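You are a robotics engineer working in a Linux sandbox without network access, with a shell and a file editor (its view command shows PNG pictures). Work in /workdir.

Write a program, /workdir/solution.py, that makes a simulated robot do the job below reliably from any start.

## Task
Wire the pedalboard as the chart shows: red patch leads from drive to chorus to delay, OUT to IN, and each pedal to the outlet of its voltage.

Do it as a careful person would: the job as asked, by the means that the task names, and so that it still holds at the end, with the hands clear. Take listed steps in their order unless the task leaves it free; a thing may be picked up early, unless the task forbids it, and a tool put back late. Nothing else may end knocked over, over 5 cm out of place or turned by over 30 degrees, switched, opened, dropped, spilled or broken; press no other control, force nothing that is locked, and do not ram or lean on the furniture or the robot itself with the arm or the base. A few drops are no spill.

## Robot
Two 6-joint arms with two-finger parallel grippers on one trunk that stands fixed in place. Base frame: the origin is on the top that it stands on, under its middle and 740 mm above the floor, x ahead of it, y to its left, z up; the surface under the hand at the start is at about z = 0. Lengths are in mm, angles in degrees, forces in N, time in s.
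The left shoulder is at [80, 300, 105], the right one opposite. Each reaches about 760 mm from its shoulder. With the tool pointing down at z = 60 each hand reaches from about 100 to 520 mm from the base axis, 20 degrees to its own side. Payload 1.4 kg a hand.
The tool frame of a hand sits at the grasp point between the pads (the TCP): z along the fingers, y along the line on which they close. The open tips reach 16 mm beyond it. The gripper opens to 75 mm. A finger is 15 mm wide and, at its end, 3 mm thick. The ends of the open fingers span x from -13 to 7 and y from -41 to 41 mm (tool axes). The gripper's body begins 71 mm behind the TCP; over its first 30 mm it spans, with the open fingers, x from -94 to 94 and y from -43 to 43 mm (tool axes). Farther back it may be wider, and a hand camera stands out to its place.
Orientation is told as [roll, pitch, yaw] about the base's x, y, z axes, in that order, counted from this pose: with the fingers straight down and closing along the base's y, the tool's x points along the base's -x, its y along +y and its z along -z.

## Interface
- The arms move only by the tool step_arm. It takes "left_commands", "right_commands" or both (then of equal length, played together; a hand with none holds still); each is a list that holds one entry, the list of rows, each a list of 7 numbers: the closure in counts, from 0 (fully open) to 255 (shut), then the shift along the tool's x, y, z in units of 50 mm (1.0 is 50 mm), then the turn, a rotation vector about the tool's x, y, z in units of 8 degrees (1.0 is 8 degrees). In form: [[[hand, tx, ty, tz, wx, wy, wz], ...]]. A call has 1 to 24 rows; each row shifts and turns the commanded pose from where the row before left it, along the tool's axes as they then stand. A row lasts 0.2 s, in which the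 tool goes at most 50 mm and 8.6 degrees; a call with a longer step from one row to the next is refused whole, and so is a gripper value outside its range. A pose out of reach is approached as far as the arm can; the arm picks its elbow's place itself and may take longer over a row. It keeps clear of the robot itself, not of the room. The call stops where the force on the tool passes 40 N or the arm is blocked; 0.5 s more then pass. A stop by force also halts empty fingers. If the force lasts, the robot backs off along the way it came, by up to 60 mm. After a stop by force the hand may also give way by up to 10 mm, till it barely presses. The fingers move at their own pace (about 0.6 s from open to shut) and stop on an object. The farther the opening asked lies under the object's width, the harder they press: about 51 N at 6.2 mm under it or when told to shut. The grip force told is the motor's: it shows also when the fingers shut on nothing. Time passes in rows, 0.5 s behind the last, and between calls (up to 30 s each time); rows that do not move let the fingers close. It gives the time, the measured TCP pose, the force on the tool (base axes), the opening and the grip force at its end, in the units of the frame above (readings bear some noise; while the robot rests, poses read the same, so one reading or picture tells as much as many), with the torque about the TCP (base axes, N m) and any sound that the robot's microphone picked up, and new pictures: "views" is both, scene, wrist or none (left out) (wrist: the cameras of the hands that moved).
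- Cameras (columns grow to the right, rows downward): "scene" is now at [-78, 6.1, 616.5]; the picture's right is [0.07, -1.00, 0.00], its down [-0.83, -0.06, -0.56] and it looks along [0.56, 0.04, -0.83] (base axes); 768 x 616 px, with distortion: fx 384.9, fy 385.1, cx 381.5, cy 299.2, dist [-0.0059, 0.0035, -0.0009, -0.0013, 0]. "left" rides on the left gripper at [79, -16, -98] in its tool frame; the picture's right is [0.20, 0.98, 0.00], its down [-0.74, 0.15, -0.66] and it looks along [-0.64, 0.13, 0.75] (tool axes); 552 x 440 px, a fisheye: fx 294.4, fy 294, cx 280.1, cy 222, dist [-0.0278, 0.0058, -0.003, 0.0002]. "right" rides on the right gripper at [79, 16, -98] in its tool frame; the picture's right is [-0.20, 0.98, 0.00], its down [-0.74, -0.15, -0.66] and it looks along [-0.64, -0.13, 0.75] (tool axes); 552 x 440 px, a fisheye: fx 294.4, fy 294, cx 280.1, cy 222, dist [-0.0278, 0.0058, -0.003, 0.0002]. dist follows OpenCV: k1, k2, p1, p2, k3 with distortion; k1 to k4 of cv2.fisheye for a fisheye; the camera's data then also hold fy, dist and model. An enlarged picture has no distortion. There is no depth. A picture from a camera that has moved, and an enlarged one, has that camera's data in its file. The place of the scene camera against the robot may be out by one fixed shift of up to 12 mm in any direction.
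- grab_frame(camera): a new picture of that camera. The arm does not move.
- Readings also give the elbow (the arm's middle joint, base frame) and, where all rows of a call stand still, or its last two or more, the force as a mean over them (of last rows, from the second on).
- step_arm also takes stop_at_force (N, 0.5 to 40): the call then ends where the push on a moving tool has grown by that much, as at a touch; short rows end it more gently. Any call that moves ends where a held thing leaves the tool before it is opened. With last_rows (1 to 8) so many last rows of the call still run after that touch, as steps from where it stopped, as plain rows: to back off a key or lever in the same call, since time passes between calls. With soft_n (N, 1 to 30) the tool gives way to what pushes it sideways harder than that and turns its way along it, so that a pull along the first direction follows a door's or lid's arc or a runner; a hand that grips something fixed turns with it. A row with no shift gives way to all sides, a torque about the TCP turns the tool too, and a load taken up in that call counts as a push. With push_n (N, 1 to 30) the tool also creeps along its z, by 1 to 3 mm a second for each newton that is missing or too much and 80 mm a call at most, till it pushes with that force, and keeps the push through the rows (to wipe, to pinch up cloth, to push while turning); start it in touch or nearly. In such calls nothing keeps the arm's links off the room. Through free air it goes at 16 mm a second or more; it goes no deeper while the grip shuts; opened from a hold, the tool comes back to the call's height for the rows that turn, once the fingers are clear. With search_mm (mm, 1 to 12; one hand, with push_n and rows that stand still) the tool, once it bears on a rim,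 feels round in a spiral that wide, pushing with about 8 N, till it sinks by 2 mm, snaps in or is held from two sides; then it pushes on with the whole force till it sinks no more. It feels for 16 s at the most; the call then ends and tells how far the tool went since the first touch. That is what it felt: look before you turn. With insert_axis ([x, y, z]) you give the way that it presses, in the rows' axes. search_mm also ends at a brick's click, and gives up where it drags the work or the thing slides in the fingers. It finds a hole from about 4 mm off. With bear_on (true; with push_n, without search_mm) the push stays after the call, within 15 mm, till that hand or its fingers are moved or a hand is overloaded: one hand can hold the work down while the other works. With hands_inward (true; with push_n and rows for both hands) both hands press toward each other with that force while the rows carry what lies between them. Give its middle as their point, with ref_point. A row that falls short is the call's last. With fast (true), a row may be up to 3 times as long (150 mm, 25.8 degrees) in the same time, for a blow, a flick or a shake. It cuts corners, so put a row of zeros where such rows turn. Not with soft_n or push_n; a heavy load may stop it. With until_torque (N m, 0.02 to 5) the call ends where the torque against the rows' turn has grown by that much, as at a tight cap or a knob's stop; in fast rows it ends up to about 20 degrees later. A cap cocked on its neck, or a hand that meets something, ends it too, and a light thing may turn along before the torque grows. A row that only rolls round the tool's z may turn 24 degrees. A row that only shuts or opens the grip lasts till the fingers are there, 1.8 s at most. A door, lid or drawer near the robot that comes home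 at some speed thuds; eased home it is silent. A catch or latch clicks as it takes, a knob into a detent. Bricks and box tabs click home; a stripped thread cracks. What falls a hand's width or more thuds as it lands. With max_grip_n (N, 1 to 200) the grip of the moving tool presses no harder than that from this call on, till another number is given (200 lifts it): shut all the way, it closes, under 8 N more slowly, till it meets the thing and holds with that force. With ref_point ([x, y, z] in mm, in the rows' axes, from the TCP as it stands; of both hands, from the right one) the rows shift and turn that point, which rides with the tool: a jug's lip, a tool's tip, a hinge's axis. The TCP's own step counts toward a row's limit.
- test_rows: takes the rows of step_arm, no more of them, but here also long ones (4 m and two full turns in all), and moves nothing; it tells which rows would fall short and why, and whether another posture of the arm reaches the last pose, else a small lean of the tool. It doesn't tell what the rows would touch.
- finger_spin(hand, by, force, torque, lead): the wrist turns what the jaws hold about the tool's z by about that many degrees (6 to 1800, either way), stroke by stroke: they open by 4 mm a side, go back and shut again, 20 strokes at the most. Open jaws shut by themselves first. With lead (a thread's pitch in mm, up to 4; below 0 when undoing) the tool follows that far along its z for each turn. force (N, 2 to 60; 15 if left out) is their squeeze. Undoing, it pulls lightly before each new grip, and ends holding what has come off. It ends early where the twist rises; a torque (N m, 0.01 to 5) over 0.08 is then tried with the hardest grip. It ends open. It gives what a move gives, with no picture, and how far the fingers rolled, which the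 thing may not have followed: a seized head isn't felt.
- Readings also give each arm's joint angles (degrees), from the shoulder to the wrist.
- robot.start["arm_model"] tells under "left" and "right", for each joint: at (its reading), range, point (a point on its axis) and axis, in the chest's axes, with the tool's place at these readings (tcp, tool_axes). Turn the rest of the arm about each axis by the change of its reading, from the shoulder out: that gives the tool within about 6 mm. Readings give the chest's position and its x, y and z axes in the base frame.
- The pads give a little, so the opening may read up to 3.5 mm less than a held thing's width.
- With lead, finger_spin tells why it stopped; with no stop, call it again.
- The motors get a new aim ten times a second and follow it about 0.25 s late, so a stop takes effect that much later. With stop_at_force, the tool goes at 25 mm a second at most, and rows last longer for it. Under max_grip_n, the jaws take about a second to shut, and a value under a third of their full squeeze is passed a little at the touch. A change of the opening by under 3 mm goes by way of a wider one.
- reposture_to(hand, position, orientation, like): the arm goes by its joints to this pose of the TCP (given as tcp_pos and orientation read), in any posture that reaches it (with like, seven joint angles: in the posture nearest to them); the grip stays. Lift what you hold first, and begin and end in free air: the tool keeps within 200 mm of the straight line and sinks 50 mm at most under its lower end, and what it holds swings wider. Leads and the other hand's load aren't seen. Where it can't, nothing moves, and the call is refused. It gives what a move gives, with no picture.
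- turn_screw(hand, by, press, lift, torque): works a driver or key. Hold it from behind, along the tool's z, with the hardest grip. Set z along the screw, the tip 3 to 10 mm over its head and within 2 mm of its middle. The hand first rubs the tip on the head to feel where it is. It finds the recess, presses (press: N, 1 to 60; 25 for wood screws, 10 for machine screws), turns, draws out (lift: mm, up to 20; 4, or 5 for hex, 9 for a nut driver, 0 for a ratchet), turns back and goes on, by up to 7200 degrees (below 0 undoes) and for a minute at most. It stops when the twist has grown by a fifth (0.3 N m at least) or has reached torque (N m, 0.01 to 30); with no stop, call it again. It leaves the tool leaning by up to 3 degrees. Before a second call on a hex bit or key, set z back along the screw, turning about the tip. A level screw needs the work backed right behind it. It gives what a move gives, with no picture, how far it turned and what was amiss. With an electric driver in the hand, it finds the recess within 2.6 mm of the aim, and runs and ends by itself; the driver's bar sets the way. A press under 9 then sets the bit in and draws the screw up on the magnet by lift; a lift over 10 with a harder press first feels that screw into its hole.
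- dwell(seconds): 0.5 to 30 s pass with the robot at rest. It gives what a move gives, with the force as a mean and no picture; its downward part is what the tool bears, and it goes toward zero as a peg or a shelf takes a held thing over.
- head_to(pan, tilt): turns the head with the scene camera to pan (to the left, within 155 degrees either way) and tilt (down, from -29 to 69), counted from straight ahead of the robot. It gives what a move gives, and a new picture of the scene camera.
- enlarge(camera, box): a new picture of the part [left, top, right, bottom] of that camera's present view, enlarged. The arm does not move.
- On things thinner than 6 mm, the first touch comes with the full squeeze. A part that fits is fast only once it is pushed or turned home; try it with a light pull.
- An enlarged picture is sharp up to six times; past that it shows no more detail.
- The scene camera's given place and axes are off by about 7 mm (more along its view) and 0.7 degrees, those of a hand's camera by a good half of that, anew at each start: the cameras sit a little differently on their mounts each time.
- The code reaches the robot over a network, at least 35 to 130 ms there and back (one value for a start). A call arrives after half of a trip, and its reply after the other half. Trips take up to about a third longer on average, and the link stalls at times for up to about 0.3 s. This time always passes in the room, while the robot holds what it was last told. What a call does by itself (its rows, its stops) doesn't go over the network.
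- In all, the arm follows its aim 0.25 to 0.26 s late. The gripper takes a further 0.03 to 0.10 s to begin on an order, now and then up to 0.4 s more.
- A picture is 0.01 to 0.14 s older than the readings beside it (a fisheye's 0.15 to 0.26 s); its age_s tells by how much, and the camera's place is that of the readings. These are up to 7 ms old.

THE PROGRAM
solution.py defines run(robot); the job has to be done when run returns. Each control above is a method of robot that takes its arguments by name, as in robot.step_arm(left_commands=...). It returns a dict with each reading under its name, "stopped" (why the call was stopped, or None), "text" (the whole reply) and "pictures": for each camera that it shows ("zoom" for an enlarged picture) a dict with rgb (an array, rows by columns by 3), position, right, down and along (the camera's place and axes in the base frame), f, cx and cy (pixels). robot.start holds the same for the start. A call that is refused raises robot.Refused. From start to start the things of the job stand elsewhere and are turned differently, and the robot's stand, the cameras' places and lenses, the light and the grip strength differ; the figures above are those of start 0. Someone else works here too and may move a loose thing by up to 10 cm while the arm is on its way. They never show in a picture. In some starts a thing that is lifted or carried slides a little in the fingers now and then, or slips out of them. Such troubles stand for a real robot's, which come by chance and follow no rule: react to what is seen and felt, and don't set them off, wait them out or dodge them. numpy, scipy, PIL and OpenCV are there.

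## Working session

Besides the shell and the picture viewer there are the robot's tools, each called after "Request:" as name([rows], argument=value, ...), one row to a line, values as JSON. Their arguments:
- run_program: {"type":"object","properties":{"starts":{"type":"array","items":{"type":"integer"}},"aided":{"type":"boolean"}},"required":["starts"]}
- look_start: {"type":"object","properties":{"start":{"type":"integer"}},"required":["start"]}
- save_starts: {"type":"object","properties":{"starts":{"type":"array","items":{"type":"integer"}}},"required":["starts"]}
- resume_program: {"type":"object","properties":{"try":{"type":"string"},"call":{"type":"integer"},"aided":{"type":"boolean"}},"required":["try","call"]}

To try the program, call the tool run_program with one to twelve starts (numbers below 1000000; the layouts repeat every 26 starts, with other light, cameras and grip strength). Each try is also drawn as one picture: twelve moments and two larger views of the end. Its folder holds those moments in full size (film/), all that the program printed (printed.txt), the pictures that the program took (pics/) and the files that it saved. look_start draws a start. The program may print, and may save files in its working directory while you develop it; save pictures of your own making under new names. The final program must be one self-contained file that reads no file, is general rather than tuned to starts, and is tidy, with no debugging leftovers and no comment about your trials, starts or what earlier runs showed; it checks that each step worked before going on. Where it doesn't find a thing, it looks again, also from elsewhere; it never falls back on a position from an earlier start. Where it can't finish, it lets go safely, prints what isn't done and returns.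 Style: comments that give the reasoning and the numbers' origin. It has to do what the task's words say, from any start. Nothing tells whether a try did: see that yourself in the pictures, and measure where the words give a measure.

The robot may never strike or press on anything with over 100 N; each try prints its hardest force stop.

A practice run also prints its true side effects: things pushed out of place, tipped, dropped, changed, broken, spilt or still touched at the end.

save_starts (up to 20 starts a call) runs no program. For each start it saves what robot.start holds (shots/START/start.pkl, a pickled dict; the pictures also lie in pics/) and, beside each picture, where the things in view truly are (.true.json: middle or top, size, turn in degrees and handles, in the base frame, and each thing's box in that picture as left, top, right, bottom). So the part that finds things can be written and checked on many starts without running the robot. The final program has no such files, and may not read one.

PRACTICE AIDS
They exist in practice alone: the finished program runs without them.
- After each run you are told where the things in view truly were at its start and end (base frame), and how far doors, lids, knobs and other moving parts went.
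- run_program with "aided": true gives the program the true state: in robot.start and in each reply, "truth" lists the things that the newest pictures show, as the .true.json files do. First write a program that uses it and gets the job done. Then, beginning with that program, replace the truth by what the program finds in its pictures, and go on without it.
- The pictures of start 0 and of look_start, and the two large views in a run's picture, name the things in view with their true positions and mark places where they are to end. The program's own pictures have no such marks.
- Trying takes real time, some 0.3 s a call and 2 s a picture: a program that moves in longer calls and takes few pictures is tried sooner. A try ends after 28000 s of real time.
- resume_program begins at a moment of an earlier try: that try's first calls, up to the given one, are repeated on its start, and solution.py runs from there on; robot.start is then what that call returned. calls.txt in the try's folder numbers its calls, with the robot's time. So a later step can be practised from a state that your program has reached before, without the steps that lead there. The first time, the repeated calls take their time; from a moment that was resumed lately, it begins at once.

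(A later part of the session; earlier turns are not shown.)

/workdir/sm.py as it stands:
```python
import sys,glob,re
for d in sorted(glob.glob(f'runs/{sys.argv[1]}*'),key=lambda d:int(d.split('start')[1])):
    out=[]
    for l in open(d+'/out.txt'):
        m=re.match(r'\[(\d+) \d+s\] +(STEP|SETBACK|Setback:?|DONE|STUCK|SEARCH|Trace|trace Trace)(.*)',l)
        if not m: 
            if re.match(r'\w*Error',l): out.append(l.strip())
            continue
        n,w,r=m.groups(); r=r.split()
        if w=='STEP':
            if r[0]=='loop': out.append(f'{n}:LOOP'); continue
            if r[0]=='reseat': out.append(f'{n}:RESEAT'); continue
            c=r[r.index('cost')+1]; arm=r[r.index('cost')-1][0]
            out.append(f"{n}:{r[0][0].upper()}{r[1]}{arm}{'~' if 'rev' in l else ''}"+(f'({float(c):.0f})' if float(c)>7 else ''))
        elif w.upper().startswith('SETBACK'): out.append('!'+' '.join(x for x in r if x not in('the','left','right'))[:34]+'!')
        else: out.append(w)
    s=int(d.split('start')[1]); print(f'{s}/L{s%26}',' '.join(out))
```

```bash
cd /workdir; cat src/90_job.py
```

```text
# ---------------------------------------------------------------------------------------------
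# The job
# ---------------------------------------------------------------------------------------------
# A connection is a kind of lead and two sockets. It begins at the right one, which leaves the other
# plug free on the left. The red leads come first, as the power leads will lie across them. Of those
# the drive's leads, so that no fixed cable takes up the slack of the longest run.
PATCHES = [(PATCH, ("delay", IN), ("chorus", OUT)), (PATCH, ("chorus", IN), ("drive", OUT))]
STEPS = 60                                        # three times what the job takes with a setback at every other plug


def lies_in(zone, end):
    return end.kind is BARREL and end.seen is not None and zone[cells(end.seen.middle + 8 * Y[:2])]


def in_the_way(end):
    """Does this power lead lie in front of the pedals, with its plug or a good part of its cable?
    Or has it been carried across others, which would now take it along wherever they go?"""
    if end.kind is not BARREL or not end.seen:
        return False
    across = end.traced < UNTRACED and FRONT[cells(end.cable)].mean() > 0.2
    return lies_in(FRONT, end) or across or "carry" in end.tried + end.mate.tried


def hooked(end):
    """Does the board hold this lead? Leads lie folded in two. If the fold is lost from sight under
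    the deck, and so far in that it reaches the cheek at the board's end, it may go round that."""
    x, y = end.seen.at(end.kind.length + end.kind.cable / 2)
    return end.traced == UNTRACED and x > BOARD[0][0] and y < BOARD[0][1] + 15


def runs_to_board(bench, end):
    """Does a cable of this lead reach the board within half its length?"""
    edge = distances(bench.overhead.board)
    return any(edge[cells(e.cable[:int(e.kind.cable / 2 / LINK)])].min() < 4 for e in (end, end.mate) if e.seen)


def on_the_supply(bench):
    """Where a cable lies across the blank strip between the supply's name and its voltages, if one does."""
    y, half, _, top, _ = BOXES["supply"]
    strip = grid([26, y, top + BARREL.cable_radius], Y, X, half - 4, 3, 0.5)
    shade = np.nan_to_num(bench.views[1].sample(strip)).max(-1).min(0)
    return strip[len(strip) // 2, shade < 0.5 * np.median(shade)]


def off_the_supply(bench, loose):
    """A move that draws a lead off the supply, if it lies over it with its plugs behind the board.
    None if there is no need."""
    ends = [end for end in loose if end.seen and end.seen.middle[0] > BOARD[1][0] and end.tried.count("tow") < 2]
    on_cable = on_the_supply(bench)
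    if not ends or not len(on_cable):
        return None
    end, pinch = max(ends, key=lambda end: end.seen.middle[1]), on_cable[len(on_cable) // 2]
    tools = [fingers_at(pinch - BARREL.cable_radius * Z, 0, 5), fingers_at([-40, BOARD[0][1] - 130, 0], 0, 5)]
    spot = Lying(BARREL, tools[1].p + 170 * unit(X + Y / 2), 25)
    return Move(0, "tow", end, bench.right, tools, opening=25, spot=spot)


def make_room(bench, loose):
    """A move that gets a power plug out of where a red loop is going to cover it. None if there is no need."""
    for end in sorted((end for end in loose if lies_in(PATCH_ZONE, end)), key=lambda end: end.seen.middle[1]):
        if len(end.tried + end.mate.tried) < 5:
            ground = Ground(bench, end, None, PATCH_ZONE)
            moves = list(itertools.islice(ground.tows(lies_in(PATCH_ZONE, end.mate)), 8))
            if not any(move.cost < 14 for move in moves):
                moves += ground.all_carries()
            move = best_of(moves)
            if move:
                return move
    return None


def draw_out(bench, end):
    """A move that tows a lead's cable, to draw a plug that isn't in sight out of its hiding place."""
    known = [e for e in bench.ends if e.kind is end.kind and e.seen and not (e.socket and e.mate.socket)]
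    traced = end.mate.seen and len(end.mate.cable) > 10
    line = end.mate.cable if traced else bench.overhead.stray_cable(end.kind, known)
    if len(line) <= 10:
        return None
    # Act as if the plug lay where the trace becomes unsure.
    sure = (Ground(bench, end).doubts(line) < 20).sum()
    line = end.cable = line[:max(sure, 36)][::-1]
    yaw = heading(line[0] - line[2])
    end.seen = Lying(end.kind, line[0] + (end.kind.body / 2 + 10) * way_of(yaw), yaw)
    ground = Ground(bench, end, None, PATCH_ZONE * (end.kind is BARREL))
    move = best_of(itertools.islice(ground.tows(length=len(line) * LINK), 8))
    if not move:
        end.seen = end.cable = None
    return move


def against(end):
    """What speaks against beginning a connection with this end."""
    plug, mate = end.seen, end.mate.seen or end.seen
    if end.kind is PATCH:                         # the right plug of the lead that lies farther right
        left = (mate.middle - plug.middle) @ way_of(plug.yaw + 90) < 0
        return 8 * left + (plug.middle + mate.middle) @ [0.02, 0.05] + 4 * (end.mate.seen is None)
    return 0.5 * end.traced                       # a cable that can be traced all along is in no knot


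def begin(bench, ends, link, reserved=None):
    """The best move towards beginning a connection with one of these ends. A free power lead is
    hoisted on the way. reserved: where its other plug must not wait."""
    moves = []
    for doubt, end in sorted(((against(end), end) for end in ends), key=lambda choice: choice[0]):
        if not any(move.cost < doubt for move in moves):
            mates = None
            if end.kind is BARREL and not end.caught:
                mates = Ground(bench, end.mate, *((link[2], PATCH_ZONE) if reserved is None else (None, reserved)))
            move = Ground(bench, end, link[1], PATCH_ZONE * (end.kind is BARREL)).best_move(mates)
            if move:
                move.cost += doubt
                moves.append(move)
    return min(moves, key=lambda move: move.cost, default=None)


def finish(bench, link):
    """The best move towards the second socket of a connection. If a power lead's second plug is out
    of sight, in doubt or hard to get at, the lead is better drawn out by its first, and laid anew."""
    first, socket = next((bench.filled[a], b) for a, b in (link[1:], link[:0:-1]) if a in bench.filled)
    end = first.mate
    ground = Ground(bench, end, socket, PATCH_ZONE * (end.kind is BARREL))
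    move = end.seen and ground.best_move()
    if end.kind is BARREL and not end.caught and first.tried.count("redo") < 2 and not (move and move.cost < 16):
        arm = Ground(bench, first, first.socket).takers[-1]
        cost, spot, path = ground.pay_out(arm, first.socket)
        if cost < NEVER:
            return Move(0, "redo", first, arm, [], held=ground.grip, socket=first.socket, spot=spot, path=path)
    return move


def clear_front(bench):
    """A move that gets a power lead out of the red leads' way; None if there is no need. It is put
    into the supply, and its other plug waits where the arms can hand it over, or else on the right.
    A lead that the board holds goes to the delay at once, before it is dragged any farther under
    the deck: that run is the shortest and passes no red loop."""
    loose = [end for end in bench.ends if not end.socket]
    spare = [end for end in loose if in_the_way(end) and not end.mate.socket]
    drive, chorus, delay = bench.feeds
    links = [link for link in bench.feeds if not bench.plugs_in(link)]
    at_board = [end for end in spare if runs_to_board(bench, end)]
    draped = at_board if len(on_the_supply(bench)) else []
    caught = [end for end in spare if end.caught or (end in at_board and not draped and hooked(end))]
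    free = [end for end in draped or spare if end not in caught]
    lost = [end for end in loose if end.kind is BARREL and not (end.seen or end.mate.seen)]
    move = off_the_supply(bench, loose)
    if not move and lost and (lost[0].tried + lost[0].mate.tried).count("tow") < 2:
        move = draw_out(bench, lost[0])
    if not move and bench.plugs_in(delay) == 1 and any(end.caught and end.mate.socket for end in loose):
        move = finish(bench, delay)
    if not move and caught and delay in links:
        for end in caught:
            end.caught = end.mate.caught = True
        move = begin(bench, [end for end in spare if end.caught], delay)
    if not move and free:
        alone = all(end in (spare[0], spare[0].mate) for end in spare)
        link = chorus if chorus in links and not alone else links[0]
        move = begin(bench, free, link, None if link is drive else FRONT)
    return move or make_room(bench, loose)


def next_move(bench, link):
    """The best move towards a connection; None if there is none to be seen."""
    if bench.plugs_in(link):
        return finish(bench, link)
    spare = [end for end in bench.ends if end.kind is link[0] and end.seen and not (end.socket or end.mate.socket)]
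    return (link[0] is PATCH and clear_front(bench)) or begin(bench, spare, link)


def search(bench, link):
    """A plug that is needed isn't in sight. Look down with the hand cameras where it was and where
    its cable leads; failing that, tow the cable to draw the plug out of its hiding place."""
    lost = [end for end in bench.ends if end.kind is link[0] and not end.socket and not end.seen]
    places = [end.mate.cable[-1] for end in lost if end.mate.seen]
    places += [end.places[-1].middle for end in lost if end.places]
    if any(not end.mate.seen for end in lost):    # all over the table, in front of the board and beside it
        places += [*mesh((-200, -80), (150, 0, -150, -300)), np.array([90.0, -340])]
    print("SEARCH", places)
    bench.look([place for k, place in enumerate(places) if not k or apart(place[None], np.array(places[:k])) > 50])
    move = next_move(bench, link)
    for end in sorted(lost, key=lambda end: not end.mate.socket):
        if not move and not end.seen:
            move = draw_out(bench, end)
    return move


def detour(move):
    """The poses that a plug passes on its way from the table, and the height at which it travels."""
    end, plug = move.end, move.end.seen
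    if move.what == "plug" and end.kind is PATCH and not end.mate.socket:
        # The stiff red lead moves as a U. Drawn in low from the left, its other plug lags on that side.
        ways = (plug_pose([x, SOCKETS[move.socket][1] + aside, 30], 0)
                for aside in (100, 70, 40) for x in (min(plug.middle[0] + 30, -90), -90, -65, -45))
        via = [way for way in ways if move.arm.slack(way @ move.held.inv()) > 12][:1]
        if plug.middle[1] < SOCKETS[move.socket][1] - 20:         # on the way there it has to clear a finished loop
            via = [raised(way, CARRY) for way in via] + via
        return via, SOCKET_Z + 10 if via else CARRY
    # A plug from beside the board goes round the corner rather than drag its cable over the boxes.
    return [plug_pose([-50, plug.middle[1], CARRY], plug.yaw)] * int(plug.middle[0] > -20 and move.path is None), CARRY


def perform(bench, move):
    end, arm, plug, held = move.end, move.arm, move.end.seen, move.held
    end.tried.append(move.what)
    print("STEP", move.what, bench.ends.index(end), end.seen.middle, round(end.seen.yaw), arm.side, "cost", round(move.cost, 1),
          move.socket, move.spot and (move.spot.middle.round().tolist(), round(move.spot.yaw)),
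          (move.tools[0](CORNER)[:2].round().tolist(), move.tools[-1](CORNER)[:2].round().tolist()) if move.what == "tow" else
          ("pitch", round(np.degrees(np.arcsin(move.held.R[2, 0]))), "rev" * bool(move.held.R[0, 0] > 0)))
    note("move", what=move.what, path=move.path, spot=move.spot and (move.spot.middle, move.spot.yaw))
    via, height = detour(move)
    bench.misses.append(move.tools[0](CORNER)[:2] if move.tools else plug.middle)
    if move.what == "redo":
        Plugging(bench, arm, end, move.socket, held).pull_out()
    else:
        arm.opening = move.opening or Ground(bench, end).opening(move)
        if move.what == "tow":
            tow(arm, end, move.tools[0], move.tools[-1])
            end.places.append(move.spot)
            bench.misses.pop()
            return
        held = pick(bench, arm, end, move.tools[0], move.held, (via[0].p[2] if via else CARRY) - end.kind.radius)
    try:
        if move.what == "carry":
            lay(arm, end, move.held, move.spot, via)
        else:
            if socket_strain(arm, end.kind, move.socket, held) == NEVER:
                raise Setback(f"the {end.kind.name} plug sits too askew in the {arm.side} hand")
            if move.path is not None:             # leads that lie across it get dragged towards where it rises
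                hoist(arm, end, hoisting_place(bench, arm, crossings(bench, end) if move.what == "hoist" else ()))
                bench.paid_out(end, move.spot)
                pay_out(arm, end, move.path)
            plugging = Plugging(bench, arm, end, move.socket, held)
            plugging.approach(via, height)
            plugging.insert()
    except Setback:
        print("   first", __import__("sys").exc_info()[1])
        if arm.holding and arm.gap > 3 and not end.socket:        # lay it where it is easy to take again
            sink(bench, arm)
            end.seen = plug
            carries = Ground(bench, end, move.socket).carries(0, arm, arm.pose, move.held)
            spot = next((carry.spot for carry in carries), plug)
            back = (arm.pose @ move.held).shifted(-20 * X)
            lay(arm, end, move.held, spot, [back, raised(back, CARRY)])
        raise
    bench.misses.pop()


def hands_off(bench):
    """After a setback: lower what a hand still holds, let go and rise."""
    for arm in bench.arms:
        if not arm.parked:
            try:
                if arm.holding:
                    sink(bench, arm)
                tip = arm.pose(CORNER)
                if arm.holding and tip[2] > 20 and distances(bench.overhead.board)[cells(tip)] > 30:
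                    arm.move(arm.pose.shifted((5 - tip[2]) * Z), speed=20, free=False)
                let_go(arm)
            except (Setback, bench.robot.Refused) as trouble:
                print("Setback in letting go:", trouble)


def reseat(bench, end, depth):
    """Take a plugged end again, and push it home."""
    held = grip_on(end.kind, end.kind.grips[0], 20)
    arm = min(bench.arms, key=lambda arm: socket_strain(arm, end.kind, end.socket, held))
    print("STEP reseat", end.socket, depth)
    end.tried.append("reseat")
    plugging = Plugging(bench, arm, end, end.socket, held)
    plugging.take_again(end.kind.home if depth is None else depth)
    plugging.press()
    let_go(arm)


def unseated(bench):
    """The plugged ends that don't show to be home, with their depths. The picture is good to 1.5 mm,
    so one that was heard or felt to go home gets twice that."""
    doubtful = {}
    for end, depth in bench.depths().items():
        if depth is not None and depth > end.kind.home - (3.0 if end.home else 1.5):
            end.home = True
        elif not (end.home and end.tried[-1:] == ["reseat"]):
            end.home, doubtful[end] = False, depth
    return doubtful


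def off_the_robot(bench):
    """If a power lead's loop lies against the robot's foot, draw it towards the board and aside.
    Returns whether there was such a loop, and a place to pinch it."""
    maps, end = bench.overhead.maps, bench.filled["delay", POWER]
    ahead, aside, _ = np.moveaxis(bench.left.base.inv()(TABLE) - PLINTH * X, -1, 0)
    cables = (maps["solid"] > 0.5) & (ahead > 0) & (ahead < 110) & (np.abs(aside) < 215)      # between the shoulders
    parts = cv2.connectedComponents(cv2.dilate(cables.astype(np.uint8), disc(5)))[1] * cables
    near = ahead < 10
    loops = np.isin(parts, np.intersect1d(parts[near & cables], parts[ahead > 60]))
    print("   nearest", ahead[cables & (distances(~cables) > 1)].min(initial=110))
    if not loops.any() or end.tried.count("tow") > 3:
        return False
    points, tips, options = TABLE[loops][::3, :2], TABLE[loops & near][:, :2], []
    for yaw, arm, shift in itertools.product(range(-120, 121, 15), bench.arms, (-60, 60)):
        line = points[:, None] + np.arange(-10, 11, 2.0)[:, None] * way_of(yaw)
        beside = np.mean([cables[cells(line + off * way_of(yaw + 90))].mean(1) for off in (-11, -8, -5, 5, 8, 11)], 0)
        tools = [fingers_at((points + pull) @ [X, Y], yaw, 5) for pull in ([0, 0], [50, shift])]
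        costs = (10 * (1 - cables[cells(line)].mean(1)) + 30 * beside + apart(points, tips) / 30 + (shift > 0)
                 + sum(strain(arm, tool) for tool in tools) + bench.missed(points))
        options.append((costs.min(), arm, [Pose(tool.R, tool.p[costs.argmin()]) for tool in tools]))
    move = best_of(Move(cost, "tow", end, arm, tools) for cost, arm, tools in options if cost < NEVER)
    if move:
        print("STEP loop", 0, move.arm.side, "cost", move.cost, [tool(CORNER) for tool in move.tools])
        end.tried.append("tow")
        bench.misses.append(move.tools[0](CORNER)[:2])
        move.arm.opening = opening_for(BARREL.cable_radius)
        tow(move.arm, end, *move.tools)
    return bool(move)


def advance(bench):
    """Take the job one step on from a fresh look. Returns False when no step is left to take."""
    bench.look()
    note("look", bench=bench)
    for arm in bench.arms:
        if len(arm.sights) < 2:
            bench.calibrate(arm)
            return True
    filled = bench.filled.values()
    if len(filled) == len(bench.ends) or not all(end.home for end in filled):
        for end, depth in unseated(bench).items():
            if end.tried.count("reseat") < 3:
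                reseat(bench, end, depth)
                return True
    for link in PATCHES + bench.feeds:
        move = bench.plugs_in(link) < 2 and (next_move(bench, link) or search(bench, link))
        if move:
            perform(bench, move)
            return True
    return len(filled) == len(bench.ends) and off_the_robot(bench)


def run(robot):
    bench = Bench(robot)
    for _ in range(STEPS):
        try:
            if not advance(bench):
                break
        except Exception as trouble:              # a refused call or a fit that fails is a setback like the others
            print("   trace", "" if isinstance(trouble, Setback) else __import__("traceback").format_exc())
            print("Setback:", trouble)
            hands_off(bench)
    for arm in bench.arms:
        try:
            arm.park()
        except (Setback, robot.Refused) as trouble:
            print(f"The {arm.side} arm isn't parked:", trouble)
    seated = [socket for socket, end in bench.filled.items() if end.home]
    print("   DONE" if len(seated) == 10 else "   STUCK")
    if not bench.feeds:
        print("Not done: the power leads.")
    for kind, *sockets in PATCHES + bench.feeds:
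        if not all(socket in seated for socket in sockets):
            print(f"Not done: the {kind.name} lead between the {sockets[0][0]} and the {sockets[1][0]}.")
```

```bash
cd /workdir; cat src/60_bench.py; python sm.py 044 | grep -A60 352 | head -90
```

```text
# ---------------------------------------------------------------------------------------------
# The bench: what is known of the scene, and how it is kept up to date
# ---------------------------------------------------------------------------------------------
def hand_points(opening):
    """Points on the outside of the fingers, the gripper's body, its camera and the wrist (tool axes)."""
    points = [(x, side * (opening / 2 + out), CORNER[2] - up)
              for up in (0, 7, 15, 25, 40, 60) for side in (-1, 1) for out in (0, 3 + 0.4 * up)
              for x in np.linspace(-1 - 0.75 * up, 6 + 0.3 * up, 4)]
    points += itertools.product((-94, -60, -25, 10), (-48, 0, 48), (-71, -130))
    points += itertools.product((71, 105), (-33, 0, 33), (-88, -122))
    return np.array(points, float)


class Bench:
    def __init__(self, robot):
        self.robot = robot
        self.left, self.right = self.arms = [Arm(robot, side) for side in ("left", "right")]
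        self.left.other, self.right.other = self.right, self.left
        self.ends = [End(kind) for kind in [PATCH] * 4 + [BARREL] * 6]
        for k, end in enumerate(self.ends):
            end.mate = self.ends[k ^ 1]
        self.beliefs = {PATCH: {}, BARREL: {}}    # what speaks against each way to pair the plugs
        self.scene = self.views = self.overhead = None
        self.labels = []
        self.feeds = []                           # the power connections, for drive, chorus and delay
        self.misses = []                          # where fingers have come down in vain

    @property
    def filled(self):
        return {end.socket: end for end in self.ends if end.socket}

    def plugs_in(self, link):
        """How many of a connection's two sockets are filled."""
        return sum(socket in self.filled for socket in link[1:])

    @property
    def marks(self):
        return [mark for mark in HOLES if mark.socket not in self.filled] + self.labels

    def missed(self, points):
        """What it costs to take hold where that has failed before."""
        return 4 * sum(np.linalg.norm(points - miss, axis=-1) < 15 for miss in self.misses)

    def paid_out(self, end, spot):
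        """Note that the lead has hung from this end, so that the plug now at the spot is its mate."""
        end.mate.places, end.mate.laid = [spot], True
        beliefs = self.beliefs[end.kind]
        beliefs.update({pairing: CERTAIN for pairing in beliefs if frozenset((end, end.mate)) not in pairing})

    def enlarge_table(self, wide):
        """Three-fold enlargements of the table: left and right in front of the board, and beside it."""
        return [enlarged(self.robot, "scene", wide, wide.pixels(np.array([x, y, 0.0])), np.array([256, 205]))
                for x, y in ((-130, 130), (-130, -280), (110, -370))]

    def find_frame(self):
        """Find the board for the first time, turning the head if it has to. Returns the pictures."""
        for pan, tilt in ((0, 56), (15, 52), (-15, 52), (0, 45)):
            wide = View(self.robot.head_to(pan=pan, tilt=tilt)["pictures"]["scene"])
            board = find_board(wide)
            if board is None:
                continue
            wide.pose = board.inv() @ wide.told
            coarse_register(wide, [12, 12, 12, 0.8, 0.8, 0.8])
            views = self.enlarge_table(wide)
            if len(register(views[:2], self.marks, [10, 10, 10, 0.5, 0.5, 0.5], (8, 3))) < 6:
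                continue
            wide.pose = views[2].pose = views[0].pose
            self.labels = print_marks(views[:2])
            self.feeds = self.feeds or [(BARREL, ("supply", k), (pedal, POWER))
                                        for pedal, k in zip(PEDALS, outlets_for_pedals(views[:2]))]
            base = wide.pose @ wide.told.inv()    # the robot stands on the same table, so it is level
            board = base.inv()
            for arm in self.arms:
                arm.base = Pose(turn(heading(board.R[:, 0]) * Z), board.p * [1, 1, 0]).inv()
                arm.wall = find_wall(wide)
            self.scene = wide
            return views
        raise Setback("the pedalboard isn't in sight")

    def follow_frame(self):
        """The head stands still, so what its pictures show to have changed is the board's slide
        over the table. The frame goes with the board. Returns the pictures, None if it is lost."""
        wide = View(self.robot.grab_frame(camera="scene")["pictures"]["scene"])
        wide.pose = before = self.scene.pose
        flat = [15, 15, 0.01, 0.001, 0.001, 3]
        for search in (False, True):
            if search:
                wide.pose = self.left.base.inv() @ before
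                board = find_board(wide)
                if board is None:
                    return None
                wide.pose = board.inv() @ wide.pose
                coarse_register(wide, [20, 20, 0.01, 0.001, 0.001, 2])
            views = self.enlarge_table(wide)
            if len(register(views[:2], self.marks, flat, (8, 3))) >= 8:
                wide.pose = views[2].pose = views[0].pose
                for arm in self.arms:
                    arm.base = wide.pose @ before.inv() @ arm.base
                self.scene = wide
                return views
        return None

    def look_down(self, place):
        """A map of the table round a place, from a hand camera 230 mm above it. None if none gets there."""
        options = [(arm, tool_pose([*(place + 30 * way_of(yaw)), 130], yaw))
                   for arm in self.arms for yaw in range(-90, 91, 30)]
        options = [(arm, tool) for arm, tool in options if arm.slack(tool) > 6 and self.room(tool, OPEN) > 15]
        if not options:
            return None
        arm, tool = max(options, key=lambda option: option[0].slack(option[1]))
        arm.move(tool, speed=48, rest=2)
        view = arm.zoom(place @ [X, Y] + 70 * np.array([X, -X, Y, -Y]))
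        arm.park()
        return Overhead([view])

    def look(self, closer_at=()):
        """Take the arms out of the way, and find the board and all loose plugs."""
        closer = [maps for maps in map(self.look_down, closer_at) if maps]
        for arm in self.arms:
            arm.park()
        views = (self.scene and self.follow_frame()) or self.find_frame()
        self.overhead, self.views = Overhead(views + [self.scene]), views
        for hole, view in itertools.product(HOLES, views[:2]):    # a plug can be pulled out again by its cable
            if hole.socket in self.filled and hole.find(view, 2.5, tones(view)[0]) is not None:
                print(f"Setback: a plug has come out of the {hole.socket[0]}")
                self.filled[hole.socket].unplug()
        for kind in (PATCH, BARREL):
            ends = [end for end in self.ends if end.kind is kind]
            if not all(end.socket for end in ends):
                identify(self.overhead, ends, {end: self.projected(end) for end in ends if end.socket},
                         self.beliefs[kind], closer)

    def projected(self, end):
        """Where a plug in a socket shows in the table's plane."""
        kind = end.kind
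        boot = self.overhead.shows_at(SOCKETS[end.socket] + (kind.home - kind.length) * X)
        return Lying(kind, boot + (kind.body / 2 + 10) * X, 0.0)

    def depths(self):
        """How deep each plug sits in its socket, by six-fold enlargements; None where it doesn't show clearly."""
        depths, no_hand = {}, Pose(p=-1000 * Z)
        for name, (y, *_) in BOXES.items():
            ends = [end for socket, end in self.filled.items() if socket[0] == name]
            if ends:
                centre = self.scene.pixels([-20, y, SOCKET_Z])
                view = enlarged(self.robot, "scene", self.scene, centre, np.array([128, 103]))
                register([view], self.marks, [0.5, 0.5, 0.5, 0.05, 0.05, 0.05], (2.5,))
            for end in ends:
                home = Pose(p=SOCKETS[end.socket] + MOUTH + end.kind.home * X)
                plug, strength = fit_plug(view, end.kind, home, [5, 0.5, 0.5, 1, 1], no_hand, 0)
                print("   depth", end.socket, round(strength, 2), plug.minus(home))
                depths[end] = plug.p[0] if strength > 0.25 else None
        return depths

    def sight(self, arm, rough=False):
        """The tool's true pose by the marks that its camera sees; None if they aren't found.
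        rough: the arm's model may still be centimetres off, so begin with the boxes' colours."""
        view = arm.view()
        believed = view.pose  #DEV
        if rough:
            coarse_register(view, [15, 15, 15, 3, 3, 3])
        found = register([view], self.marks, [5, 5, 5, 2, 2, 2] if rough else [3, 3, 3, 1, 1, 1], (12, 6, 2.5))
        print("   sight", arm.side, len(found), view.pose.minus(believed))
        if len(found) < (8 if rough else 3) or sum(not mark.socket for _, mark, _ in found) < 2:
            return None                           # holes alone could be taken for their neighbours
        return view.pose @ arm.mount.inv()

    def find_fingertips(self, arm):
        """The fingers are what stays dark in pictures from several places over the table; their
        tips show where the camera truly sits. A cable can stay dark as well, and pass for a tip's
        end, so a further picture has to leave the result as it is."""
        arm.opening, brightest, shift = 70, 0, None
        for k, (x, y, yaw) in enumerate(((235, 160, 45), (215, 120, 60), (245, 90, 35), (225, 50, 50),
                                         (250, 130, 30), (225, 190, 55), (210, 80, 45), (240, 150, 65))):
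            go(arm, arm.base @ tool_pose([x, y * arm.out, 90], -yaw * arm.out), speed=48, rest=2)
            tips = arm.zoom(arm.pose([CORNER + 46 * Y, CORNER - 46 * Y]))
            tips.rgb = brightest = np.maximum(brightest, tips.rgb)
            tips.pose = arm.mount
            before, shift = shift, fingertip_shift(tips, arm.gap)
            print("   tips", shift)
            if k >= 3 and shift is not None and before is not None and np.linalg.norm(shift - before) < 1:
                arm.mount = arm.mount.shifted(-shift)
                return
        raise Setback(f"the {arm.side} camera doesn't show the fingertips clearly")

    def calibrate(self, arm):
        """Look at the board from several postures, to learn the arm's errors."""
        self.find_fingertips(arm)
        middle = BOXES["chorus" if arm is self.left else "delay"][0]
        for x, aside, z, yaw, pitch in ((-170, 70, 90, 10, 5), (-110, 120, 100, -25, 20), (-100, 30, 110, 0, 20),
                                        (-140, -20, 130, 15, 25), (-190, 110, 90, -10, 0), (-130, 60, 90, -15, 15),
                                        (-110, -40, 100, -20, 10), (-90, 80, 100, 10, 10)):
            tool = tool_pose([x, middle + aside * arm.out, z], yaw * arm.out, pitch)
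            if len(arm.sights) < 3 and arm.slack(tool) > 8 and arm.room(tool) > 20:
                if arm.move(tool, speed=48, rest=2):
                    arm.park()
                    continue
                tool = self.sight(arm, rough=not arm.sights)
                if tool is not None:
                    arm.learn(tool @ arm.mount)
        print("   errors", arm.errors)
        if len(arm.sights) < 2:
            raise Setback(f"the {arm.side} camera doesn't find the board")

    def obstacles(self):
        """Boxes (low corner, high corner) that the hands must keep out of."""
        boxes = [BOARD,
                 ((175, -220, 0), (400, 220, 320)),               # the chart behind it
                 ((-900, -1000, 0), (900, self.right.wall + 10, 900))]
        for name, (y, half, depth, top, _) in BOXES.items():
            boxes.append(((0, y - half, 0), (depth, y + half, top)))
            if name in PEDALS:                    # knobs and switch
                boxes.append(((22, y - half, 0), (depth, y + half, top + 22)))
        for socket, end in self.filled.items():
            y, r = SOCKETS[socket][1], end.kind.radius
            boxes.append(((end.kind.home - end.kind.length, y - r, 0), (0, y + r, SOCKET_Z + r)))
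            if end.kind is PATCH:                 # its stiff cable stands out before it bends
                boxes.append(((-70, y - 2, 0), (0, y + 2, SOCKET_Z)))
        return np.array(boxes, float)

    def room(self, tool, opening):
        """The least distance between the hand in this pose and an obstacle."""
        points, boxes = tool(hand_points(opening))[:, None], self.obstacles()
        gaps = np.maximum(np.maximum(boxes[:, 0] - points, points - boxes[:, 1]), 0)
        return np.linalg.norm(gaps, axis=-1).min()


352/L14 46:H4r 103:H8r 162:P3l 213:T2l 237:P2l 274:P1l(12) 320:P0l 364:C9r 404:P9l 450:P5r 509:H6r 568:P7r !hand holds 0.0 mm instead of 10.8! 586:T7r !hand doesn't feel one power cable! 603:T7r !hand doesn't feel one power cable! 619:P7r !hand holds 0.0 mm instead of 10.8! 637:T7r(8) !hand doesn't feel one power cable! 653:T7r(10) 675:P7r DONE
353/L15 46:H4r 106:H6r 162:P0l 221:P1r 267:P3l(15) 321:P2l 365:C7r 401:P7l 452:P5r 519:H9r 574:P8r DONE
357/L19 46:H4r 104:H8r 160:P1l 217:P0r 258:P3l(20) 318:P2l 363:C9r 406:P9l 457:P5r 517:H6r 571:P7r 630:LOOP !arm was stopped (stopped in row 1 ! 651:LOOP !arm was stopped (stopped in row 1 ! 672:LOOP DONE
359/L21 46:H4r 103:H6r 158:P3l(12) 212:P2r 258:P1l(16) 309:P0l 356:C7r 394:P7l 447:P5r 517:H8r 575:P9r DONE
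360/L22 46:H6r 108:H8r(8) 167:P1l(9) 216:P0l 258:P3l(15) 311:P2l 354:C9r !hand holds 0.1 mm instead of 10.8! 371:T9r(9) !arm was stopped (stopped in row 1 ! 390:C9r(12) 433:P9l 482:C7r 516:P7l 565:H4r 637:P5r DONE
361/L23 46:H6r 103:H8r 163:P1l 218:P0r 270:P3l 322:P2l 367:C9r 410:P9l 463:C7r(8) 504:P7l 554:H4r 613:P5r DONE
362/L24 46:H8r 103:H6r 157:P1l(10) 212:P0l 263:P3l(12) 321:P2l 361:C7r 403:P7l 449:P9r 509:H5r(8) 572:P4r DONE
363/L25 46:H6r 105:H9r 163:P3l(8) 220:P2r 265:P0l(20) 319:P1l 362:C8r 403:P8l 449:P7r 512:H4r 566:P5r DONE
```

```bash
cd /workdir; ls runs | tail -30; grep -n "STEP\|down\|pinch\|round\|Setback\|fit\|cable at" runs/044/out.txt | awk '/STEP/{p=1} p' | head -5; ls runs/044 | head; ls runs/044_start352 | head
```

```text
037_start317
038_start277
039_start277
040_start277
041_start338
041_start339
041_start340
041_start341
041_start342
041_start343
041_start344
041_start348
041_start350
041_start355
041_start356
041_start358
042_start341
043_start343
044_start345
044_start346
044_start347
044_start349
044_start352
044_start353
044_start357
044_start359
044_start360
044_start361
044_start362
044_start363
calls.txt
film
film.png
log.pkl
notes.pkl
out.txt
pics
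printed.txt
solution.py
top_006.jpggrep: runs/044/out.txt: No such file or directory
ls: cannot access 'runs/044': No such file or directory
```

```bash
cd /workdir; awk '/^STEP/{n++} n>=12' runs/044_start352/out.txt | cut -c1-200 | head -130
```

```text
(no output)
```

```bash
cd /workdir; grep -n "STEP" runs/044_start352/out.txt | cut -c1-160; awk '/STEP/{n++} n>=12' runs/044_start352/out.txt | cut -c1-200 | head -130
```

```text
20:[46 55s] STEP hoist 4 [-140.1 -102. ] 81 right cost 1.3 ('supply', 0) ([55.0, -451.0], -35) ('pitch', 20, '')
52:[103 138s] STEP hoist 8 [-112.3   22.7] 106 right cost 3.1 ('supply', 2) ([-6.0, -465.0], -31) ('pitch', 20, '')
88:[162 228s] STEP plug 3 [-248.1   62.5] -107 left cost -1.3 ('delay', 0) None ('pitch', 30, '')
108:[213 283s] STEP tow 2 [-44.8   0.8] -16 left cost 5.3 None ([-140.0, 43.0], -30) ([-91.0, 13.0], [-181.0, 65.0])
118:[237 311s] STEP plug 2 [-79.   64.4] 6 left cost 0.0 ('chorus', 2) None ('pitch', 20, '')
140:[274 352s] STEP plug 1 [-104.1  145.8] -67 left cost 12.1 ('chorus', 0) None ('pitch', 20, '')
161:[320 402s] STEP plug 0 [-100.5  198.3] 54 left cost 0.0 ('drive', 2) None ('pitch', 20, '')
183:[364 449s] STEP carry 9 [  14.9 -466.9] -33 right cost 5.6 None ([-130.0, -125.0], -40) ('pitch', 20, '')
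192:[404 491s] STEP plug 9 [-106.3 -116.2] 21 left cost 0.9 ('drive', 1) None ('pitch', 20, '')
212:[450 539s] STEP plug 5 [  54.2 -439.1] -30 right cost 0.0 ('chorus', 1) None ('pitch', 20, '')
232:[509 597s] STEP hoist 6 [  17.1 -400.1] -1 right cost 7.0 ('supply', 1) ([66.0, -435.0], -21) ('pitch', 20, '')
268:[568 680s] STEP plug 7 [ 141.  -461.6] -32 right cost 0.0 ('delay', 1) None ('pitch', 20, '')
278:[586 699s] STEP tow 7 [ 141.6 -460.6] -33 right cost 3.9 None ([116.0, -445.0], -32) ([81.0, -422.0], [55.0, -407.0])
288:[603 719s] STEP tow 7 [ 141.7 -460.6] -32 right cost 5.9 None ([116.0, -445.0], -32) ([63.0, -411.0], [37.0, -396.0])
297:[619 737s] STEP plug 7 [ 141.7 -460.5] -32 right cost 6.0 ('delay', 1) None ('pitch', 20, '')
307:[637 758s] STEP tow 7 [ 141.8 -460.6] -32 right cost 8.0 None ([116.0, -446.0], -32) ([44.0, -404.0], [18.0, -389.0])
316:[653 775s] STEP tow 7 [ 141.6 -460.6] -32 right cost 10.1 None ([115.0, -446.0], -32) ([25.0, -397.0], [-1.0, -382.0])
326:[675 798s] STEP plug 7 [ 112.1 -447.2] -32 right cost 4.0 ('delay', 1) None ('pitch', 20, '')
[568 680s] STEP plug 7 [ 141.  -461.6] -32 right cost 0.0 ('delay', 1) None ('pitch', 20, '')
[570 687s]    fit 0.57 [-3.  -6.3 -2.5] [ 0.  -0.3 -0.7]
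[571 688s]    down 19.0 [-0.4  1.4 -2.7  0.2  0.2  0.2] [ 9.2 -1.4  1.4]
[572 689s]    down 16.0 [-0.1 -0.2  0.8 -0.  -0.  -0.1] [ 6.9 -1.3 -0.5]
[573 690s]    down 6.5 [-0.4  0.2  0.2  0.  -0.3 -0.1] [ 2.1 -0.8  1.7]
[574 692s]    round 11.3 0.1
[575 692s]    down -1 [ 1.   1.3  5.  -0.2 -0.5  0.1] [0.6 0.1 1.6]
[576 694s]    trace 
[576 694s] Setback: the right hand holds 0.0 mm instead of 10.8
[583 699s] look base [-395.9   -4.4] 0.4 [None, None, None, None, None, None, None, 1.0, None, None] mates 0-1:14 2-3:14 4-5:13 6-7:14 8-9:14
[586 699s] STEP tow 7 [ 141.6 -460.6] -33 right cost 3.9 None ([116.0, -445.0], -32) ([81.0, -422.0], [55.0, -407.0])
[588 707s]    cable at (np.float64(0.9829281297168218), array([-3.3, -5. , -0. ]))
[589 709s]    down 19.0 [ 0.4  1.5  3.1 -0.  -0.2  0.1] [ 5.  -1.  -0.2]
[590 710s]    down 16.0 [ 2.4 -1.2  3.8 -0.4 -0.6 -0. ] [ 3.8 -0.4  1.5]
[591 711s]    down -2 [-0.6 -0.1  1.8 -0.1 -0.3  0.2] [1.3 0.7 1.9]
[592 712s]    down -5 [ 5.3 -1.9  7.4 -0.2 -1.4 -0.2] [-7.7  3.  -0.5]
[593 713s]    pinch 2.1 0.1
[593 713s]    trace 
[593 713s] Setback: the right hand doesn't feel one power cable
[600 719s] look base [-395.9   -4.4] 0.4 [None, None, None, None, None, None, None, 1.0, None, None] mates 0-1:14 2-3:14 4-5:13 6-7:14 8-9:14
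[603 719s] STEP tow 7 [ 141.7 -460.6] -32 right cost 5.9 None ([116.0, -445.0], -32) ([63.0, -411.0], [37.0, -396.0])
[605 727s]    cable at (np.float64(0.9733689926860254), array([-3. , -5.7, -0. ]))
[606 728s]    down 19.0 [ 0.2  0.4 -2.3  0.4  0.4 -0.1] [ 6.8 -1.4  0.4]
[607 730s]    down 16.0 [ 0.7  1.8  0.8 -0.2 -0.4  0.3] [ 8.7 -2.8  0.9]
[608 731s]    down -2 [ 1.2 -2.4  6.4 -0.4 -1.1  0. ] [0.9 0.  2.5]
[609 732s]    pinch 2.2 0.1
[609 732s]    trace 
[609 732s] Setback: the right hand doesn't feel one power cable
[616 737s] look base [-395.9   -4.4] 0.4 [None, None, None, None, None, None, None, 1.0, None, None] mates 0-1:14 2-3:14 4-5:13 6-7:14 8-9:14
[619 737s] STEP plug 7 [ 141.7 -460.5] -32 right cost 6.0 ('delay', 1) None ('pitch', 20, '')
[621 745s]    fit 0.58 [-3.3 -6.7 -2.2] [-0.  -0.2 -0.5]
[622 747s]    down 19.0 [ 1.1 -1.7  1.3 -0.1 -0.2 -0.1] [ 8.9 -1.9  1.4]
[623 748s]    down 16.0 [ 0.8  0.7  2.2 -0.2 -0.1  0.2] [ 7.2 -2.5 -0. ]
[624 749s]    down 6.5 [ 0.1 -0.5  0.9  0.1 -0.4 -0. ] [ 4.3 -1.6  1.5]
[625 750s]    round 12.0 0.0
[626 752s]    down -1 [ 0.2  1.5  3.4 -0.1 -0.4  0. ] [0.1 0.  1.4]
[627 753s]    trace 
[627 753s] Setback: the right hand holds 0.0 mm instead of 10.8
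[634 758s] look base [-395.9   -4.4] 0.4 [None, None, None, None, None, None, None, 1.0, None, None] mates 0-1:14 2-3:14 4-5:13 6-7:14 8-9:14
[637 758s] STEP tow 7 [ 141.8 -460.6] -32 right cost 8.0 None ([116.0, -446.0], -32) ([44.0, -404.0], [18.0, -389.0])
[639 765s]    cable at (np.float64(0.9458162524298697), array([-2.2, -5.6, -0. ]))
[640 766s]    down 19.0 [ 0.5  1.3  1.4  0.1 -0.5 -0. ] [-0.2  0.6  3.5]
[641 768s]    down 16.0 [-0.3 -0.7 -2.5  0.2  0.3 -0. ] [-3.9  1.2  1.6]
[642 769s]    down -2 [ 1.6  0.6  3.1 -0.1 -0.   0.1] [-0.3 -0.2  2.3]
[643 770s]    pinch 2.1 0.0
[643 770s]    trace 
[643 770s] Setback: the right hand doesn't feel one power cable
[650 775s] look base [-395.9   -4.4] 0.4 [None, None, None, None, None, None, None, 1.0, None, None] mates 0-1:14 2-3:14 4-5:13 6-7:14 8-9:14
[653 775s] STEP tow 7 [ 141.6 -460.6] -32 right cost 10.1 None ([115.0, -446.0], -32) ([25.0, -397.0], [-1.0, -382.0])
[655 782s]    cable at (np.float64(0.9816188320544479), array([-2.6, -5.4, -0. ]))
[656 783s]    down 19.0 [ 1.4  0.6  0.7  0.2 -0.6 -0.5] [0.2 0.6 1.7]
[657 784s]    down 16.0 [ 0.8 -0.8  2.1 -0.  -0.4  0.5] [0.7 2.  2.5]
[658 786s]    down -2 [-0.7  1.9 -1.6  0.1  0.4  0.4] [-0.1 -1.1  1.9]
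[659 787s]    down -5 [-0.1 -0.9  0.7  0.1  0.1 -0.3] [ 4.2 -0.5  0.4]
[660 788s]    down -8 [ 0.5  1.4  2.4  0.  -0.   0.2] [ 3.5 -1.1  6.8]
[661 790s]    pinch 3.0 11.4
[665 793s]    towed 3.0 [-3.1 -1.3 -0.1 -0.5  0.7 -0.2] [ 0.8 -0.3  1.7]
[672 798s] look base [-395.9   -4.4] 0.4 [None, None, None, None, None, None, None, 1.0, None, None] mates 0-1:14 2-3:14 4-5:13 6-7:14 8-9:14
[675 798s] STEP plug 7 [ 112.1 -447.2] -32 right cost 4.0 ('delay', 1) None ('pitch', 20, '')
[677 805s]    fit 0.55 [-1.9 -6.5 -2.2] [-0.  -0.  -0.7]
[678 807s]    down 19.0 [-0.8  0.  -2.8  0.1  0.2 -0.1] [1.4 0.8 1.5]
[679 808s]    down 16.0 [-0.1  2.4  0.2  0.1  0.   0.3] [-0.7  0.3  0.8]
[680 809s]    down 6.5 [ 1.1 -3.4  3.4 -0.2 -0.3 -0.2] [-0.1  0.1  2.7]
[681 810s]    round 12.0 0.1
[682 811s]    down -1 [ 0.3  1.2  1.8 -0.2 -0.1  0.1] [-0.4  0.1  2.6]
[688 817s]    gap 9.4
[714 839s]    sight right 14 [ 0.2 -1.  -0.2 -0.4 -0.2 -0.3]
[714 839s]    tip [-27.7  -0.9  31.9  -0.   -0.1  -0.1] [-3.8 -5.6 -3.2] 9.4
[716 840s]    fit 0.55 [ 0.1  0.4 -2.4] [ 0.  -0.5  0.2]
[717 840s]    sight right 6 [ 0.1 -0.5  0.3 -0.4 -0.1 -0.1]
[717 840s]    tip [-16.8   0.8  -3.3  -0.1  -0.    0.1] [-1.4 -0.   1.2] 9.4
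[719 843s]    sight right 9 [-1.2  0.  -0.5 -0.4 -0.5  0. ]
[719 843s]    tip [-9.   1.7  3.4  0.4 -0.5  0.2] [-4.1 -3.  -1.9] 9.4
[720 844s]    before [-6.7 -0.2 -0.7]
[721 845s]    before [-4.6 -0.6  0.3]
[722 846s]    touched [ 0.2  0.2 -0. ]
[723 848s]    entered [ 2.4 -0.3  0.3]
[724 850s]    pushed 10 [12.9 -2.4  0.9] [-16.1  -4.8  -1. ] snap
[732 857s] look base [-395.9   -4.4] 0.4 [None, None, None, None, None, None, None, None, None, None] mates 0-1:14 2-3:14 4-5:13 6-7:14 8-9:14
[733 857s]    depth ('drive', 2) 0.33 [-0.9  0.4  0.3  0.  -0.5  0.8]
[733 857s]    depth ('drive', 1) 0.39 [-0.5 -0.4  0.   0.  -0.5  0.2]
[734 857s]    depth ('chorus', 0) 0.31 [-0.9  0.6  0.5  0.  -0.6  0.9]
[734 857s]    depth ('chorus', 2) 0.3 [-1.1 -0.1  0.2  0.  -0.2  0. ]
[734 857s]    depth ('chorus', 1) 0.38 [ 0.   0.   0.   0.  -0.1  0.7]
[735 857s]    depth ('delay', 0) 0.31 [-0.8 -0.7  0.6  0.  -0.7 -0.5]
[735 857s]    depth ('delay', 1) 0.37 [ 0.2 -0.3 -0.3  0.   0.4 -0.2]
[736 857s]    depth ('supply', 0) 0.42 [-0.1 -0.1  0.5  0.  -1.2 -0.4]
[736 857s]    depth ('supply', 1) 0.41 [ 0.1 -0.2  0.1  0.   0.1 -0.5]
[736 857s]    depth ('supply', 2) 0.42 [-0.4  0.1  0.3  0.  -1.  -0.8]
[736 857s]    nearest 1.060534563266458
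[736 857s]    DONE
```

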